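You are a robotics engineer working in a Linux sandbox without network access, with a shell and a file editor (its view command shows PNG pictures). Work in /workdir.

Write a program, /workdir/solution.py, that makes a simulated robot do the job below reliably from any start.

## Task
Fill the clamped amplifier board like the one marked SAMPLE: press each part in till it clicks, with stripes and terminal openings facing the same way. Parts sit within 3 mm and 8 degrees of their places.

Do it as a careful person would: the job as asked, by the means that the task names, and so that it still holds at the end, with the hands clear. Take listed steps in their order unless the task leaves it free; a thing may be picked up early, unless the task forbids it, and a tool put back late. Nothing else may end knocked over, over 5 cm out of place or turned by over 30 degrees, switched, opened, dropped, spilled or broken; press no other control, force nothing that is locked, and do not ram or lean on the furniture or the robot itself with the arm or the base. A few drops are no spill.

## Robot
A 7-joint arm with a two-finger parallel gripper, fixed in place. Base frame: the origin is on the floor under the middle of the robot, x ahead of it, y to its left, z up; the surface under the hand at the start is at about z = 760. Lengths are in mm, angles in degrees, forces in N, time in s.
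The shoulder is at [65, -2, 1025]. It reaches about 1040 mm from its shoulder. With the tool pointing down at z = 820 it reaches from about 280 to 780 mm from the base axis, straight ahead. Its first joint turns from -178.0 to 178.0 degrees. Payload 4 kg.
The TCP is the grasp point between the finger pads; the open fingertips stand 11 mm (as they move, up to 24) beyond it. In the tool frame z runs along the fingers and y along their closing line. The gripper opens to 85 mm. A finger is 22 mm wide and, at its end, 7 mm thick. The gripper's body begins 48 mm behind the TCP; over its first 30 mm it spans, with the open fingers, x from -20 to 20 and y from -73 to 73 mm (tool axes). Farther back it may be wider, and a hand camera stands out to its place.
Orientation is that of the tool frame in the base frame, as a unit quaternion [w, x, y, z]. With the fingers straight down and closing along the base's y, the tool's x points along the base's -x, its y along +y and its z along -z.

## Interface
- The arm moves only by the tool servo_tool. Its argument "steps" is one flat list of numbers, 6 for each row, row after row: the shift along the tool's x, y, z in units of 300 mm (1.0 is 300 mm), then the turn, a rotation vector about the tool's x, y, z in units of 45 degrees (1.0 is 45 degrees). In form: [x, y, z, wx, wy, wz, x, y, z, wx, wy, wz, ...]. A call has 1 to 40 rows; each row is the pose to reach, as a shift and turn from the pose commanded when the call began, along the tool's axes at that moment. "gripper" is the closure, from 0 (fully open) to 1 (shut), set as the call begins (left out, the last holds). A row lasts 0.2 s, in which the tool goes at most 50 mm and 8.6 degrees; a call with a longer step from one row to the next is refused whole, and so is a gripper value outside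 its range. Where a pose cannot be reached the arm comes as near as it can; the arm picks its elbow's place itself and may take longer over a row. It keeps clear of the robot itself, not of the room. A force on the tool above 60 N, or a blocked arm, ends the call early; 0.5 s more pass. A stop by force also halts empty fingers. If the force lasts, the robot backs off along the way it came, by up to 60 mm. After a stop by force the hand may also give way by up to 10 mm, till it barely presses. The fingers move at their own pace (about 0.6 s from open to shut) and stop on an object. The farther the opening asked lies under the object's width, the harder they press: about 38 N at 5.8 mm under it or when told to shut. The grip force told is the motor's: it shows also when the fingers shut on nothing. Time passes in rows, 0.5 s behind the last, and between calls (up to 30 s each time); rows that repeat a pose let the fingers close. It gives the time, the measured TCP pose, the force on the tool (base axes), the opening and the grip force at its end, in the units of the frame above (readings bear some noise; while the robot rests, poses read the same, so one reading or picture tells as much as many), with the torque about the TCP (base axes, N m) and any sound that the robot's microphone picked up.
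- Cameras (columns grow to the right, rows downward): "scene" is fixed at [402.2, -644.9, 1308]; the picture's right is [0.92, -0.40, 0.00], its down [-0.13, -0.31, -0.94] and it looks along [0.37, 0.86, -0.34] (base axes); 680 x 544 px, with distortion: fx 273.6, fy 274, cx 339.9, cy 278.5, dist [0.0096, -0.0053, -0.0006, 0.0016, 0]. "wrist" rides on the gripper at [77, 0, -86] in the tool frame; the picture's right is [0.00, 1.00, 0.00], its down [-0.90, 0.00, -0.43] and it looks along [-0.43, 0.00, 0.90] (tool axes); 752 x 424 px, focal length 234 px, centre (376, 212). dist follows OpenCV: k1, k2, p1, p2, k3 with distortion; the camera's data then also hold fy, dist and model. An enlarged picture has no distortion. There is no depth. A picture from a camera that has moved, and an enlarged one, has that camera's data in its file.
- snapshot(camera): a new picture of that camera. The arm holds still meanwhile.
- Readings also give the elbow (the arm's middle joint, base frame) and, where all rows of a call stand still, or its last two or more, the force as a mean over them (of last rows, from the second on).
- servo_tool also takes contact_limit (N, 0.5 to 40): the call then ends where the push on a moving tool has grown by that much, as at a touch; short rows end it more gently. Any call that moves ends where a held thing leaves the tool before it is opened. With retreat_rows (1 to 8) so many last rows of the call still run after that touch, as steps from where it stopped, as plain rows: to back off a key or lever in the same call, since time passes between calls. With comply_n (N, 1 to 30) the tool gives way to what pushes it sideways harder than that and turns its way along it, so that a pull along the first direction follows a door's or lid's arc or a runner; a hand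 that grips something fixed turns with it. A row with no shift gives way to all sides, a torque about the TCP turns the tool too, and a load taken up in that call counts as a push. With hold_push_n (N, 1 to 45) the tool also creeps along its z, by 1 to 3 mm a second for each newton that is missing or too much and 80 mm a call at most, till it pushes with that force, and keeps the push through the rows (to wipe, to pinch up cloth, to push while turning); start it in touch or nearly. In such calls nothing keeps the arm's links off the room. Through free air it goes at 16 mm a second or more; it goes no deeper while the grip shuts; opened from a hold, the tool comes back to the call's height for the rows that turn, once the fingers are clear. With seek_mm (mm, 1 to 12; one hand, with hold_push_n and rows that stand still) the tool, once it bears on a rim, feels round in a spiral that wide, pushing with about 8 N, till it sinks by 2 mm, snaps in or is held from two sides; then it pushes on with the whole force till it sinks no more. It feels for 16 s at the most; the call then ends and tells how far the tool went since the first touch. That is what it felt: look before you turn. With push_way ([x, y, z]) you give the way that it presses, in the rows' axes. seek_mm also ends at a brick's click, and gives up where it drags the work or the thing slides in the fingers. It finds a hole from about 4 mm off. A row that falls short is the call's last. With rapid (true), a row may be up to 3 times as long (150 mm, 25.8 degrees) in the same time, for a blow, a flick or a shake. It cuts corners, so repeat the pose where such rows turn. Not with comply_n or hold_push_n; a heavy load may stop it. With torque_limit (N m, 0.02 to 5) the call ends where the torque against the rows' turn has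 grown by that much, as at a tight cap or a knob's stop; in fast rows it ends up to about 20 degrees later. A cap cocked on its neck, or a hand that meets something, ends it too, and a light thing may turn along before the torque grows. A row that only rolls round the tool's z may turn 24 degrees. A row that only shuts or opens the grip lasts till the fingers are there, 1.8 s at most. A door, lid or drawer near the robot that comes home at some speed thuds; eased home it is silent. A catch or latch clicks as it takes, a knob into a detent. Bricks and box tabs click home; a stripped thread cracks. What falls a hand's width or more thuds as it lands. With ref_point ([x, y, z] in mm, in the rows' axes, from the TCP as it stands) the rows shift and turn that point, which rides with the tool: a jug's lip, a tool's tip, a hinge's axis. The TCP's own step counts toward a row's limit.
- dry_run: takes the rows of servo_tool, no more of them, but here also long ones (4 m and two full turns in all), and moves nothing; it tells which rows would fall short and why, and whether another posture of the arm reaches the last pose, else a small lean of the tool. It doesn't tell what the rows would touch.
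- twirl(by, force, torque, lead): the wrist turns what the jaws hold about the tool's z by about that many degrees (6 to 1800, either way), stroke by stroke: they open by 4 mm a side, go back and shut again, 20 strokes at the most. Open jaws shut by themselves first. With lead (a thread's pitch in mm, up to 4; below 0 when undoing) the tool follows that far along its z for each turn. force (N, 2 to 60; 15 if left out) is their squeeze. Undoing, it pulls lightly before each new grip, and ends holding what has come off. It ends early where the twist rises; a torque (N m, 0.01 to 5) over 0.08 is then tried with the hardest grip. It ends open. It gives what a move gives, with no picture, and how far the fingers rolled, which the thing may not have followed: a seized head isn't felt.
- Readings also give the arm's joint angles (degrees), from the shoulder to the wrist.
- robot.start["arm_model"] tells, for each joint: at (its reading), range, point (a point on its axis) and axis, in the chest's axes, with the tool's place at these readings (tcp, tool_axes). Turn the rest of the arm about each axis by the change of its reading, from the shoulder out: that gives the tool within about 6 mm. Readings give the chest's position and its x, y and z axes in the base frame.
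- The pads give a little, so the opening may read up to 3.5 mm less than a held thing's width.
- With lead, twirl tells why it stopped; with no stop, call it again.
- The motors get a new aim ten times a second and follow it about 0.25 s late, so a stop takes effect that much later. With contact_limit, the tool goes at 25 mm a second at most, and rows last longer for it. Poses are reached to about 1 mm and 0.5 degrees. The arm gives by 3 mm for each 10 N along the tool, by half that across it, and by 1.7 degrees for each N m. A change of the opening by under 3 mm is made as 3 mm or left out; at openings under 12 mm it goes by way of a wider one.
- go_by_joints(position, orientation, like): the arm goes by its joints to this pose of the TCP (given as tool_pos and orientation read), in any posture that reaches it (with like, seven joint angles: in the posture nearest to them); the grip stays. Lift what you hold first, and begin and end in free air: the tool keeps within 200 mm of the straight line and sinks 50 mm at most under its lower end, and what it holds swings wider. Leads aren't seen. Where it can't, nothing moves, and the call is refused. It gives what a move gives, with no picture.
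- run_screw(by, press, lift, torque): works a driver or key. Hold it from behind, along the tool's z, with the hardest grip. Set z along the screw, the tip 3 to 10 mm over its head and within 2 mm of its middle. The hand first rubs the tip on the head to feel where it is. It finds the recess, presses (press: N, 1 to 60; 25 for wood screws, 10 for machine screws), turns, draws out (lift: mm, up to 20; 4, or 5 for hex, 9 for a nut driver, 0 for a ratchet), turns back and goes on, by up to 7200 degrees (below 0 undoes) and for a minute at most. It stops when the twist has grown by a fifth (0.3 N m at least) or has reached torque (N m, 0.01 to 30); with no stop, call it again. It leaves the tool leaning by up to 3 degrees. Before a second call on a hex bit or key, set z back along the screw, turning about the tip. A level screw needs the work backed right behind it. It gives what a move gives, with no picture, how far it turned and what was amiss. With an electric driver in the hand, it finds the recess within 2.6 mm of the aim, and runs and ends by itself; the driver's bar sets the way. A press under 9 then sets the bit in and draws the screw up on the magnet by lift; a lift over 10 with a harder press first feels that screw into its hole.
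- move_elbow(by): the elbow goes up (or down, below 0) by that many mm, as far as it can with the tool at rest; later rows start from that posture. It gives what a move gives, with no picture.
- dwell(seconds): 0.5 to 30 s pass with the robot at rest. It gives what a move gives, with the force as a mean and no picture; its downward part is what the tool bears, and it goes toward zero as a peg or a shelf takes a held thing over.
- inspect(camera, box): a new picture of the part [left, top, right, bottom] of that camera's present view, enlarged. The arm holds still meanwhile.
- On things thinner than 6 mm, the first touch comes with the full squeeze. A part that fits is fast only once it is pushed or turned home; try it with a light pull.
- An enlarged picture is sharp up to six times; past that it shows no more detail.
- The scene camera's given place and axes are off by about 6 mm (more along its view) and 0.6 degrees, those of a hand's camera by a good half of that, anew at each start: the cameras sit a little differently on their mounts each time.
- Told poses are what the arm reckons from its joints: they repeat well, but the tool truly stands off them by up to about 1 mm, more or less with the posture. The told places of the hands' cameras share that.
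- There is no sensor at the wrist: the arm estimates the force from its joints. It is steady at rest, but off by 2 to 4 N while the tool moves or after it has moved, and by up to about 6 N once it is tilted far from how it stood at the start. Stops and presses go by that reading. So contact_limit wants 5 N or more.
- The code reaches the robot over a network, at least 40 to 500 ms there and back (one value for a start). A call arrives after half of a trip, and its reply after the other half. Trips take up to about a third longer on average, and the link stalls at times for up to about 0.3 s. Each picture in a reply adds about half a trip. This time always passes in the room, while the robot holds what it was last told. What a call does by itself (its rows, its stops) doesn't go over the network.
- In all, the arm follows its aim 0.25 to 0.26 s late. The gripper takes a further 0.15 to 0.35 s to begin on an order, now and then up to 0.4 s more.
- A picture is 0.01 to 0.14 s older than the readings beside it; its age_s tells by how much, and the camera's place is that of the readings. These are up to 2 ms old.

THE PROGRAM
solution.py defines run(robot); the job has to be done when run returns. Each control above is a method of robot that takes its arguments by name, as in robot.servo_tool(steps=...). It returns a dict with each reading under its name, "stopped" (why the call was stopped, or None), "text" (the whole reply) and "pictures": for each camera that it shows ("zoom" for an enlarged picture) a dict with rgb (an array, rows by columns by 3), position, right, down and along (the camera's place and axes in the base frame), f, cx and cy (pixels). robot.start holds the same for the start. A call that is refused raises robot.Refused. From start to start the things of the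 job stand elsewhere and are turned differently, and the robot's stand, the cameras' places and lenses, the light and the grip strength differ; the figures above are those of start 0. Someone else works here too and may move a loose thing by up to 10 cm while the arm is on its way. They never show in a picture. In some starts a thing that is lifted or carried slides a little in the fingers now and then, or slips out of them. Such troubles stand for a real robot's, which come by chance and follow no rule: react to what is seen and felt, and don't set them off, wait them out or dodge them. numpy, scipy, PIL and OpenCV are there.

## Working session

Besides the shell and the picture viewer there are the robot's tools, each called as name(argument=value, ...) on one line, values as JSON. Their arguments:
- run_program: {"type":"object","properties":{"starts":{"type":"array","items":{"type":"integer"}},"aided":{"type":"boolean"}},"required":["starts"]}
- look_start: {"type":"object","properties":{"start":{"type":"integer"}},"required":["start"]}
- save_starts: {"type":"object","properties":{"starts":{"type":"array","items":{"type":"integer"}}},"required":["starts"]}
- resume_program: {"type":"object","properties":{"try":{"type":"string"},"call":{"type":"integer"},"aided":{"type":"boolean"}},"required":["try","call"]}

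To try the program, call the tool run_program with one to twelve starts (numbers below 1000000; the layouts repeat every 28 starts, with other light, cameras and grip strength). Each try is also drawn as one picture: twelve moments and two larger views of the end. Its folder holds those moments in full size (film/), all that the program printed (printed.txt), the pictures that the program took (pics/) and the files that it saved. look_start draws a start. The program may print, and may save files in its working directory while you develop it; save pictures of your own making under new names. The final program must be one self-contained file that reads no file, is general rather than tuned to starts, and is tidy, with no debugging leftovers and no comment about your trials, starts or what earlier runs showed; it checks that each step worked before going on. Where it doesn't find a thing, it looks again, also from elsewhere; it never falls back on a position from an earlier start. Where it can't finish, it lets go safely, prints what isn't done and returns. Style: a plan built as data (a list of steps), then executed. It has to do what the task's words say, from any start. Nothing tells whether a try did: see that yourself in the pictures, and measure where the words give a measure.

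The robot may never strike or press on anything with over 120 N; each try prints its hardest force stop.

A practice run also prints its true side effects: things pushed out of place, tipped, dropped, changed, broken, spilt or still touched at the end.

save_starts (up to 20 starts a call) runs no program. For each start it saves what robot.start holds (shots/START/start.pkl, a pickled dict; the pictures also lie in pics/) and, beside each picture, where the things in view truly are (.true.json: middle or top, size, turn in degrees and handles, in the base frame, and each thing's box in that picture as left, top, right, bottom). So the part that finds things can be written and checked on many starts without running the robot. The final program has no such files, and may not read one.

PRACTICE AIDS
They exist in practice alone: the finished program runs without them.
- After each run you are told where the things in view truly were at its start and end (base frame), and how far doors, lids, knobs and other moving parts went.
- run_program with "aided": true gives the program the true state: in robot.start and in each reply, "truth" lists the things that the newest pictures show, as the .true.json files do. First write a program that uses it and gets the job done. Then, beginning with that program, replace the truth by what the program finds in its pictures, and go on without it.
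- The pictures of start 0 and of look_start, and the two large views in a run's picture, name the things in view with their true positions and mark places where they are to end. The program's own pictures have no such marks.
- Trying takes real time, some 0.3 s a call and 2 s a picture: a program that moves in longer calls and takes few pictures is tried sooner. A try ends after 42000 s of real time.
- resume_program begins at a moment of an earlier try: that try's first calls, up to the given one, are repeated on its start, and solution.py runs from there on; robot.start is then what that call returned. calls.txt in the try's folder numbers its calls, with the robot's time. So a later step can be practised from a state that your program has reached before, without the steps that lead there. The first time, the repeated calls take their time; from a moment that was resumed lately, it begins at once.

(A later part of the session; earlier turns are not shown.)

```bash
cd /workdir; wc -l src/*.py dev/*; ls runs/ | tail -5; ls runs/023*
```

```text
   279 src/p1_base.py
   181 src/p2_camera.py
   295 src/p3_shapes.py
    57 src/p3b_hand.py
   140 src/p4_fit.py
   200 src/p5_bench.py
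   179 src/p5b_setup.py
   140 src/p6_eyes.py
   219 src/p7_plan.py
   396 src/p8_job.py
    60 dev/ba.py
     2 dev/build.sh
    37 dev/calib0.py
    23 dev/ds.py
    16 dev/dv.py
    21 dev/e1.py
    26 dev/e2.py
     4 dev/ed.py
    21 dev/ex1.py
    15 dev/ex2.py
    68 dev/ex3.py
    76 dev/ex4.py
    13 dev/ex5.py
    19 dev/grip_meas.py
    24 dev/ld.py
    27 dev/lib0.py
     9 dev/load.py
     3 dev/log.sh
     2 dev/mk.sh
    11 dev/mont.py
    26 dev/ph1.py
    15 dev/ph2.py
    27 dev/ph3.py
    27 dev/ph4.py
    32 dev/ph5.py
    36 dev/ph_common.py
    16 dev/res.py
    16 dev/resume.sh
    20 dev/rp.py
    11 dev/shots.py
     9 dev/t1.py
    16 dev/t2.py
    24 dev/t3.py
    48 dev/t4.py
    64 dev/t5.py
    30 dev/t6.py
    24 dev/t7.py
    14 dev/t8.py
    12 dev/t9.py
   108 dev/trace.py
  3138 total
019_start6
020_start6
021_start6
022_start6
023_start3
calls.txt
clutter85.npz
film
film.png
log.txt
pics
printed.txt
shots0.jpg
shots1.jpg
solution.py
state.pkl
```

```bash
cd /workdir; cat src/p1_base.py src/p2_camera.py
```

```text
from contextlib import suppress
from functools import cache, cached_property, partial
from itertools import product

import cv2
import numpy as np
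from scipy import ndimage
from scipy.optimize import least_squares
from scipy.spatial import cKDTree
from scipy.spatial.transform import Rotation

# ---------------------------------------------------------------- geometry

X, Y, Z = np.eye(3)
DOWN = np.diag([-1.0, 1.0, -1.0])


class Trouble(Exception):
    """A step did not work out; the scene has to be looked at afresh."""


def rot(vector):
    """Rotation matrices from rotation vectors in degrees."""
    return Rotation.from_rotvec(np.radians(vector)).as_matrix()


def rotvec(matrix):
    return np.degrees(Rotation.from_matrix(matrix).as_rotvec())


def about(axis, degrees):
    return rot(np.multiply.outer(degrees, axis))


def unit(v):
    return v / np.maximum(np.linalg.norm(v, axis=-1, keepdims=True), 1e-9)


def wrap(degrees, period=360.0):
    return (degrees + period / 2) % period - period / 2


def heading(v):
    return np.degrees(np.arctan2(v[1], v[0]))


def angle(a, b):
    return np.degrees(np.arccos(np.clip(unit(a) @ unit(b), -1, 1)))


def shortest_turn(a, b):
    """Rotation vector that takes direction a to direction b."""
    return unit(np.cross(a, b)) * angle(a, b)


class Pose:
    """A rigid transform: origin p and axes R."""

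    def __init__(self, p=(0, 0, 0), R=np.eye(3)):
        self.p, self.R = np.array(p, float), np.array(R, float)

    def __matmul__(self, other):
        if isinstance(other, Pose):
            return Pose(self.p + self.R @ other.p, self.R @ other.R)
        return np.asarray(other, float) @ self.R.T + self.p

    def inv(self):
        return Pose(-self.R.T @ self.p, self.R.T)

    def shifted(self, shift):
        return Pose(self.p + shift, self.R)

    def nudged(self, step):
        """Shifted by step[:3] and turned about its own origin by step[3:], both in outer axes."""
        return Pose(self.p + step[:3], rot(step[3:]) @ self.R)

    def at_height(self, z):
        return Pose([*self.p[:2], z], self.R)


def angle_between(a, b):
    """By how many degrees two poses are turned against each other."""
    return np.degrees(np.arccos(np.clip(((a.R * b.R).sum() - 1) / 2, -1, 1)))


def tool_axes(yaw, lean=0.0):
    """Fingers down, camera toward yaw + 180; a positive lean lifts the camera's side."""
    return about(Z, yaw) @ about(Y, lean) @ DOWN


def swing_twist(R):
    """Splits a tool orientation into a tilt (rotation vector) and a yaw."""
    swing = shortest_turn(-Z, R[:, 2])
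    return swing, heading((rot(-swing) @ R @ DOWN)[:, 0])


# ---------------------------------------------------------------- arm


class Kinematics:
    """The arm's joint model, for telling beforehand which poses are within easy reach."""

    def __init__(self, start):
        model = start["arm_model"]
        chest = Pose(start["chest position"], np.array(start["chest axes"]).T)
        self.zero = np.array(model["at"])
        self.low, self.high = np.array(model["range"]).T
        self.points = chest @ model["point"]
        self.axes = unit(np.array(model["axis"]) @ chest.R.T)
        self.tool = chest @ Pose(model["tcp"], rot(rotvec(np.array(model["tool_axes"]).T)))

    def forward(self, joints):
        """The tool's pose and its Jacobian, with turns in degrees."""
        turns = rot(self.axes * (joints - self.zero)[:, None])
        R, p, axes, points = np.eye(3), np.zeros(3), [], []
        for turn, axis, point in zip(turns, self.axes, self.points):
            axes.append(R @ axis)
            points.append(p + R @ point)
            R = R @ turn
            p = points[-1] - R @ point
        tool, axes = Pose(p, R) @ self.tool, np.array(axes)
        return tool, np.hstack([np.radians(np.cross(axes, tool.p - points)), axes]).T

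    def follow(self, joints, poses):
        """Joint angles after tracking the poses, and the least margin to a limit on the way."""
        weight = np.array([0.2, 0.2, 0.2, 1, 1, 1])
        joints, margin = np.array(joints, float), np.inf
        for goal in poses:
            for _ in range(12):
                tool, jacobian = self.forward(joints)
                error = weight * np.r_[goal.p - tool.p, rotvec(goal.R @ tool.R.T)]
                if np.abs(error).max() < 0.1:
                    break
                J = weight[:, None] * jacobian
                inverse = J.T @ np.linalg.inv(J @ J.T + 0.003 * np.eye(6))
                step = inverse @ error
                joints = joints + step * min(1, 25 / np.abs(step).max())
            else:
                return joints, -np.inf
            room = np.minimum(joints - self.low, self.high - joints)
            margin = min(margin, room[:6].min(), joints[3] - 12, joints[5] - 6)
        return joints, min(margin, room[6] - 20)

    def seed(self, pose):
        """A rough elbow-up posture for the pose."""
        azimuth = heading(pose.p)
        return np.array([azimuth, 50, 0, 65, 0, 65, wrap(swing_twist(pose.R)[1] - azimuth + 180)])

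    def margin(self, *poses):
        """How many degrees the joints keep from their limits through these poses."""
        first = poses[0]
        joints = self.seed(first)
        return self.follow(joints, poses)[1]


def blend(a, b, laps=0, step=40.0, turn=7.5):
    """Poses along the straight way from a to b, with extra whole turns of the yaw."""
    (swing_a, yaw_a), (swing_b, yaw_b) = swing_twist(a.R), swing_twist(b.R)
    twist = wrap(yaw_b - yaw_a) + 360 * laps
    turning = abs(twist) + np.linalg.norm(swing_b - swing_a)
    count = int(np.ceil(max(1, np.linalg.norm(b.p - a.p) / step, turning / turn)))
    return [Pose(a.p + t * (b.p - a.p), rot(swing_a + t * (swing_b - swing_a)) @ tool_axes(yaw_a + t * twist))
            for t in np.arange(1, count + 1) / count]


SHORT = "it fell short"


class Arm:
    """Moves the tool along poses given in the base frame; `aim` is the pose that was last commanded."""

    def __init__(self, robot):
        self.robot = robot
        self.kinematics = Kinematics(robot.start)
        self.bias, self.clicks, self.touched = np.zeros(3), 0, False
        self.note(robot.start)
        self.aim, self.samples = self.pose, 1

    def note(self, reply):
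        w, x, y, z = reply["orientation"]
        self.pose = Pose(reply["tool_pos"] + self.bias, Rotation.from_quat([x, y, z, w]).as_matrix())
        self.joints = np.array(reply["joint angles"])
        self.opening = reply["opening"]
        self.clicks += any(sound in str(reply.get("heard")) for sound in ("snap", "click"))

    def adjust(self, seen):
        """Takes in the tool's pose as a picture's data tell it, which is finer than the readings."""
        self.bias += 0.1 * (seen.p - self.pose.p)
        self.pose = seen

    def run(self, poses, **options):
        """Runs the poses as rows; returns why that was stopped, or None."""
        for first in range(0, len(poses), 40):
            rows = [self.aim.inv() @ pose for pose in poses[first:first + 40]]
            steps = np.concatenate([np.r_[row.p / 300, rotvec(row.R) / 45] for row in rows])
            reply = self.robot.servo_tool(steps=steps.tolist(), **options)
            self.note(reply)
            self.aim = poses[first + len(rows) - 1]
            if reply["stopped"] or np.linalg.norm(self.aim.p - self.pose.p) > 8:
                self.aim, self.samples = self.pose, 0
                return reply["stopped"] or SHORT
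        return None

    def way(self, goal, step=40.0):
        """Rows straight to the goal, turning the way round that the wrist allows."""
        twist = wrap(swing_twist(goal.R)[1] - swing_twist(self.aim.R)[1])
        options = []
        for laps in (0, -np.sign(twist)):
            rows = blend(self.aim, goal, laps, step)
            joints, margin = self.kinematics.follow(self.joints, rows[:-1:2] + rows[-1:])
            options.append((abs(joints[6]) + 500 * (margin < -30), rows))
            if options[-1][0] < 155:
                break
        return min(options, key=lambda option: option[0])[1]

    def settle(self):
        """In free air the readings tell what pose is commanded."""
        error = np.r_[self.pose.p - self.aim.p, rotvec(self.pose.R @ self.aim.R.T)]
        self.samples = 1 if np.abs(error).max() > 1.6 else min(self.samples + 1, 4)
        self.aim = self.aim.nudged(error / self.samples)

    def move(self, goal, route=None, **options):
        """Goes through free air, straight or by the rows that `route` makes for the goal."""
        for _ in range(2):
            stopped = self.run((route or self.way)(goal) + [goal] * 2, **options)
            if stopped != SHORT:
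                break
        if stopped:
            raise Trouble(f"the arm was stopped on its way: {stopped}")
        self.settle()

    def lower(self, goal, past=0.0, limit=6.0, up=Z):
        """Goes down to `past` mm beyond the goal, or to a touch; returns the height left above the goal."""
        start = (self.aim.p - goal.p) @ up
        heights = np.r_[np.arange(start - 3, 9, -3), np.arange(min(start - 1, 8), -past, -1.0), -past]
        self.touched = bool(self.run([goal.shifted(height * up) for height in heights], contact_limit=limit))
        left = (self.pose.p - goal.p) @ up
        if self.touched:
            self.aim = goal.shifted(left * up)
        return left

    def rise(self, height):
        """Goes straight up, gently at first."""
        steps = [z for z in (2, 5, 10, 18, 30, 55, 80, 110) if z < height] + [height]
        stopped = self.run([self.aim.shifted(z * Z) for z in steps])
        if stopped not in (None, SHORT):
            raise Trouble(f"the arm could not rise: {stopped}")

    def push(self, force):
        """Presses straight on, and at last a little harder still."""
        clicks = self.clicks
        self.run([self.aim] * 10, hold_push_n=force)
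        if self.clicks == clicks:
            self.run([self.aim.shifted(-depth * Z) for depth in (1, 2, 2, 2)])

    def seek(self, force):
        """Feels round for an opening underneath and pushes down into it."""
        self.run([self.aim] * 2, hold_push_n=force, seek_mm=3, push_way=(-self.aim.R[2]).tolist())
        self.aim, self.samples = self.pose, 0

    def open_to(self, opening):
        self.run([self.aim], gripper=closure(opening))

    def raise_elbow(self):
        if abs(self.joints[2]) > 25:
            self.note(self.robot.move_elbow(by=150))

    def unwind(self, point):
        """Takes up the plain elbow-up posture, with the fingers down at that point."""
        home = Pose(point, tool_axes(heading(point) + 180))
        joints = self.kinematics.follow(self.kinematics.seed(home), [home])[0]
        x, y, z, w = Rotation.from_matrix(home.R).as_quat().tolist()
        self.note(self.robot.go_by_joints(position=home.p.tolist(), orientation=[w, x, y, z], like=joints.tolist()))
        self.aim, self.samples = self.pose, 0


def closure(opening):
    """The gripper's setting for an opening."""
    return float(np.clip(1 - (opening - 0.4) / 85, 0, 1))


# ---------------------------------------------------------------- pictures

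MOUNT = Pose([76.8, 0, -85.9], about(Y, -25.5) @ about(Z, 90))
WIDTH, HEIGHT, FOCAL = 752, 424, 234.0
PAINTS = ["red", "blue", "yellow", "orange", "green", "purple", "dark", "grey", "white", "metal", "pin", "any"]
HUES = {"red": (358, 13), "blue": (212, 18), "yellow": (48, 13), "orange": (22, 13), "green": (135, 40),
        "purple": (270, 26)}


def sample(image, uv, border=0.0):
    """Bilinear image values at picture coordinates of any shape."""
    flat = np.nan_to_num(uv.reshape(-1, 2) - 0.5, nan=-9).clip(-9, 9999).astype(np.float32)
    count = len(flat)
    grid = np.zeros((count // 1000 + 1, 1000, 2), np.float32)
    grid.reshape(-1, 2)[:count] = flat
    values = cv2.remap(image, grid, None, cv2.INTER_LINEAR, borderValue=(border,) * 4)
    return values.reshape(-1, *image.shape[2:])[:count].reshape(uv.shape[:-1] + image.shape[2:])


def blur(image, sigma):
    return cv2.GaussianBlur(image, (0, 0), sigma)


def disc(radius):
    span = np.arange(-int(radius), int(radius) + 1)
    return (np.hypot(*np.meshgrid(span, span)) <= radius + 0.3).astype(np.uint8)


def morph(mask, operation, radius):
    return cv2.morphologyEx(mask.astype(np.uint8), operation, disc(radius)) > 0


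def ramp(values, zero, one):
    return np.clip((values - zero) / (one - zero), 0, 1)


def pink(rgb):
    r, g, b = np.moveaxis(rgb + 1.0, -1, 0)
    return (r > 1.12 * g) & (b > g + 0.15 * (r - g)) & (b < 1.05 * r) & (g > 0.55 * r) & (r > 60)


def crimson(rgb):
    r, g, b = np.moveaxis(rgb + 1.0, -1, 0)
    return (r > 1.4 * g) & (r > 1.35 * b) & (r > 45) & ~pink(rgb)


class View:
    """A picture with its camera's place, and the maps that are made from it."""

    def __init__(self, picture, correction=Pose(), balance=1.0):
        axes = np.array([picture["right"], picture["down"], picture["along"]]).T
        told = Pose(picture["position"], rot(rotvec(axes)))
        self.pose, self.tool = told @ correction, told @ MOUNT.inv()
        self.f, self.centre = picture["f"], np.array([picture["cx"], picture["cy"]])
        self.raw = picture["rgb"]
        rgb = self.raw * balance
        self.rgb = (rgb * 185 / max(np.percentile(rgb[::4, ::4].max(-1), 75), 30)).astype(np.float32)
        self.size = np.array(rgb.shape[1::-1])

    def project(self, points, pose=None):
        pose = pose or self.pose
        local = (points - pose.p) @ pose.R
        return local[..., :2] / np.maximum(local[..., 2:], 1e-3) * self.f + self.centre

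    def rays(self, uv):
        flat = (uv - self.centre) / self.f
        return np.concatenate([flat, np.ones_like(flat[..., :1])], -1) @ self.pose.R.T

    def ground(self, uv, z):
        """Where the rays through these pixels meet the level z."""
        rays = self.rays(uv)
        return self.pose.p + rays * ((z - self.pose.p[2]) / np.minimum(rays[..., 2:], -1e-3))

    def inside(self, uv, rim=2):
        return ((uv > rim) & (uv < self.size - rim)).all(-1)

    def scale(self, point):
        """Pixels per mm at that point."""
        return self.f / max((point - self.pose.p) @ self.pose.R[:, 2], 1.0)

    def furnish(self, blocks, target):
        """Notes for each pixel which known block it shows, how far that is off, and its paint."""
        self.zoom = self.scale(target)
        rays = self.rays(np.indices(self.size // 2).T * 2.0 + 1)
        depth, owner = np.full(rays.shape[:2], 3000, np.float32), np.zeros(rays.shape[:2], np.uint8)
        for number, block in enumerate(blocks, 1):
            uv = self.project(block.corners()) / 2
            (left, top), (right, bottom) = np.clip([uv.min(0), uv.max(0) + 2], 0, self.size // 2).astype(int)
            window = np.s_[top:bottom, left:right]
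            reach = block.hit(self.pose.p, rays[window])
            owner[window][reach < depth[window]] = number
            depth[window] = np.minimum(depth[window], reach)
        self.depth, owner = (image.repeat(2, 0).repeat(2, 1) for image in (depth, owner))
        self.backdrop = np.array(["dark"] + [block.paint for block in blocks])[owner]
        return self

    def hidden(self, points):
        """Whether known blocks stand between the camera and the points."""
        u, v = np.moveaxis(np.clip(self.project(points), 0, self.size - 1).astype(int), -1, 0)
        return self.depth[v, u] < (points - self.pose.p) @ self.pose.R[:, 2] - 2.5

    def shows(self, points, rim=2):
        return self.inside(self.project(points), rim) & ~self.hidden(points)

    @cached_property
    def tone(self):
        return blur(np.log(self.rgb + 12), max(0.7, 0.13 * self.zoom))

    @cached_property
    def slopes(self):
        """The strength of the picture's edges against its grain, and twice their normals' angle."""
        smooth = blur(self.tone, max(0.7, 0.13 * self.zoom))
        across, down = cv2.Sobel(smooth, -1, 1, 0), cv2.Sobel(smooth, -1, 0, 1)
        xx, xy, yy = (across * across).sum(-1), (across * down).sum(-1), (down * down).sum(-1)
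        size = np.sqrt(xx + yy)
        return size / (np.median(size[::3, ::3]) + 0.03 / max(1, 0.2 * self.zoom)), np.arctan2(2 * xy, xx - yy)

    @cached_property
    def edges(self):
        """Edge directions as double-angle vectors, spread widely and narrowly."""
        size, double = self.slopes
        pixels = np.indices(self.size).T + 0.5
        step = np.stack([np.cos(double / 2), np.sin(double / 2)], -1)
        ridge = (size > sample(size, pixels + step)) & (size >= sample(size, pixels - step))
        strength = ridge * ramp(size, 1.1, 3.5) * (self.backdrop != "hand")
        lines = (strength[..., None] * np.stack([np.cos(double), np.sin(double)], -1)).astype(np.float32)
        maps = []
        for sigma in (1.3 * self.zoom, max(1.0, 0.4 * self.zoom)):
            spread = blur(lines, sigma) * np.float32(2.5 * sigma)
            maps.append(spread / np.maximum(np.linalg.norm(spread, axis=-1, keepdims=True), 1))
        return maps

    @cached_property
    def bluish(self):
        """How much bluer than the table round about a pixel is, from 0 to 1."""
        smooth = blur(self.rgb + 12, 0.9 * self.zoom)
        blue = np.log(smooth[..., 2] / smooth[..., 0])
        table = (np.abs(blue) < 0.16) & (smooth[..., 1] > 95) & (self.backdrop == "table")
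        coded = np.clip(128 + 600 * np.where(table, blue, 0.02), 0, 255).astype(np.uint8)
        around = (cv2.medianBlur(coded, min(int(48 * self.zoom) | 1, 251)) - 128.0) / 600
        return ramp(blue - around, 0.01, 0.05)

    @cached_property
    def bare(self):
        """Where the bare foam shows, or the bare table: a wide, plain stretch that reaches the furniture."""
        smooth = blur(self.rgb, 1.5)
        walls = morph(self.slopes[0] > 1.9, cv2.MORPH_CLOSE, 2)
        count, labels = cv2.connectedComponents((~walls).astype(np.uint8), connectivity=4)
        table = (self.backdrop == "table") & ~walls
        gap = cv2.distanceTransform(np.isin(self.backdrop, ("table", "hand")).astype(np.uint8), cv2.DIST_L2, 3)
        area, border = (np.bincount(labels[mask], None, count) / self.zoom ** 2
                        for mask in (table, table & (gap < 12 * self.zoom)))
        wide = (area > 600) & ((border > 150) | (area == area.max()))
        neutral = (smooth.max(-1) < 1.2 * smooth.min(-1)) & (smooth[..., 1] > 65)
        bare = (wide[labels] & ~walls & neutral & (self.bluish < 0.9)) | (pink(smooth) & (self.backdrop == "foam"))
        return ~morph(morph(~bare, cv2.MORPH_OPEN, min(2.2 * self.zoom, 9)), cv2.MORPH_ERODE, 2)

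    @cached_property
    def paints(self):
        """For each paint: 1 where it stands out from the backdrop, 0 where it tells nothing, -1 where it is absent."""
        hue, saturation, value = cv2.split(cv2.cvtColor(blur(self.rgb, 0.8), cv2.COLOR_RGB2HSV))
        vivid = ramp(saturation, 0.24, 0.4) * ramp(value, 15, 35)
        match = {name: vivid * ramp(np.abs(wrap(hue - middle)), 1.4 * width, 0.8 * width)
                 for name, (middle, width) in HUES.items()}
        neutral = ramp(saturation, 0.36, 0.2) * ~pink(self.rgb)
        match["dark"] = ramp(value, 125, 85) * ramp(saturation * value, 45, 25)
        match["metal"] = neutral * ramp(value, 35, 65)
        match["grey"] = match["metal"] * self.bluish
        match["white"] = match["pin"] = neutral * ramp(value, 70, 130)
        match["any"] = 1 - vivid * ramp(value, 60, 100) * ~pink(self.rgb)
        maps = []
        for name in PAINTS:
            news = np.where(self.backdrop == name, 0.15, 1.0)
            if name not in HUES:
                news = np.where(self.backdrop == "dark", np.minimum(news, 0.5), news)
                news = np.where(self.bare, 0.5 if name == "grey" else -0.3, news)
            news = {"any": 0.3 + 0.4 * news, "pin": 0}.get(name, news)
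            maps.append(match[name] * (1 + news) - 1)
        return np.stack(maps, -1).astype(np.float32)
```

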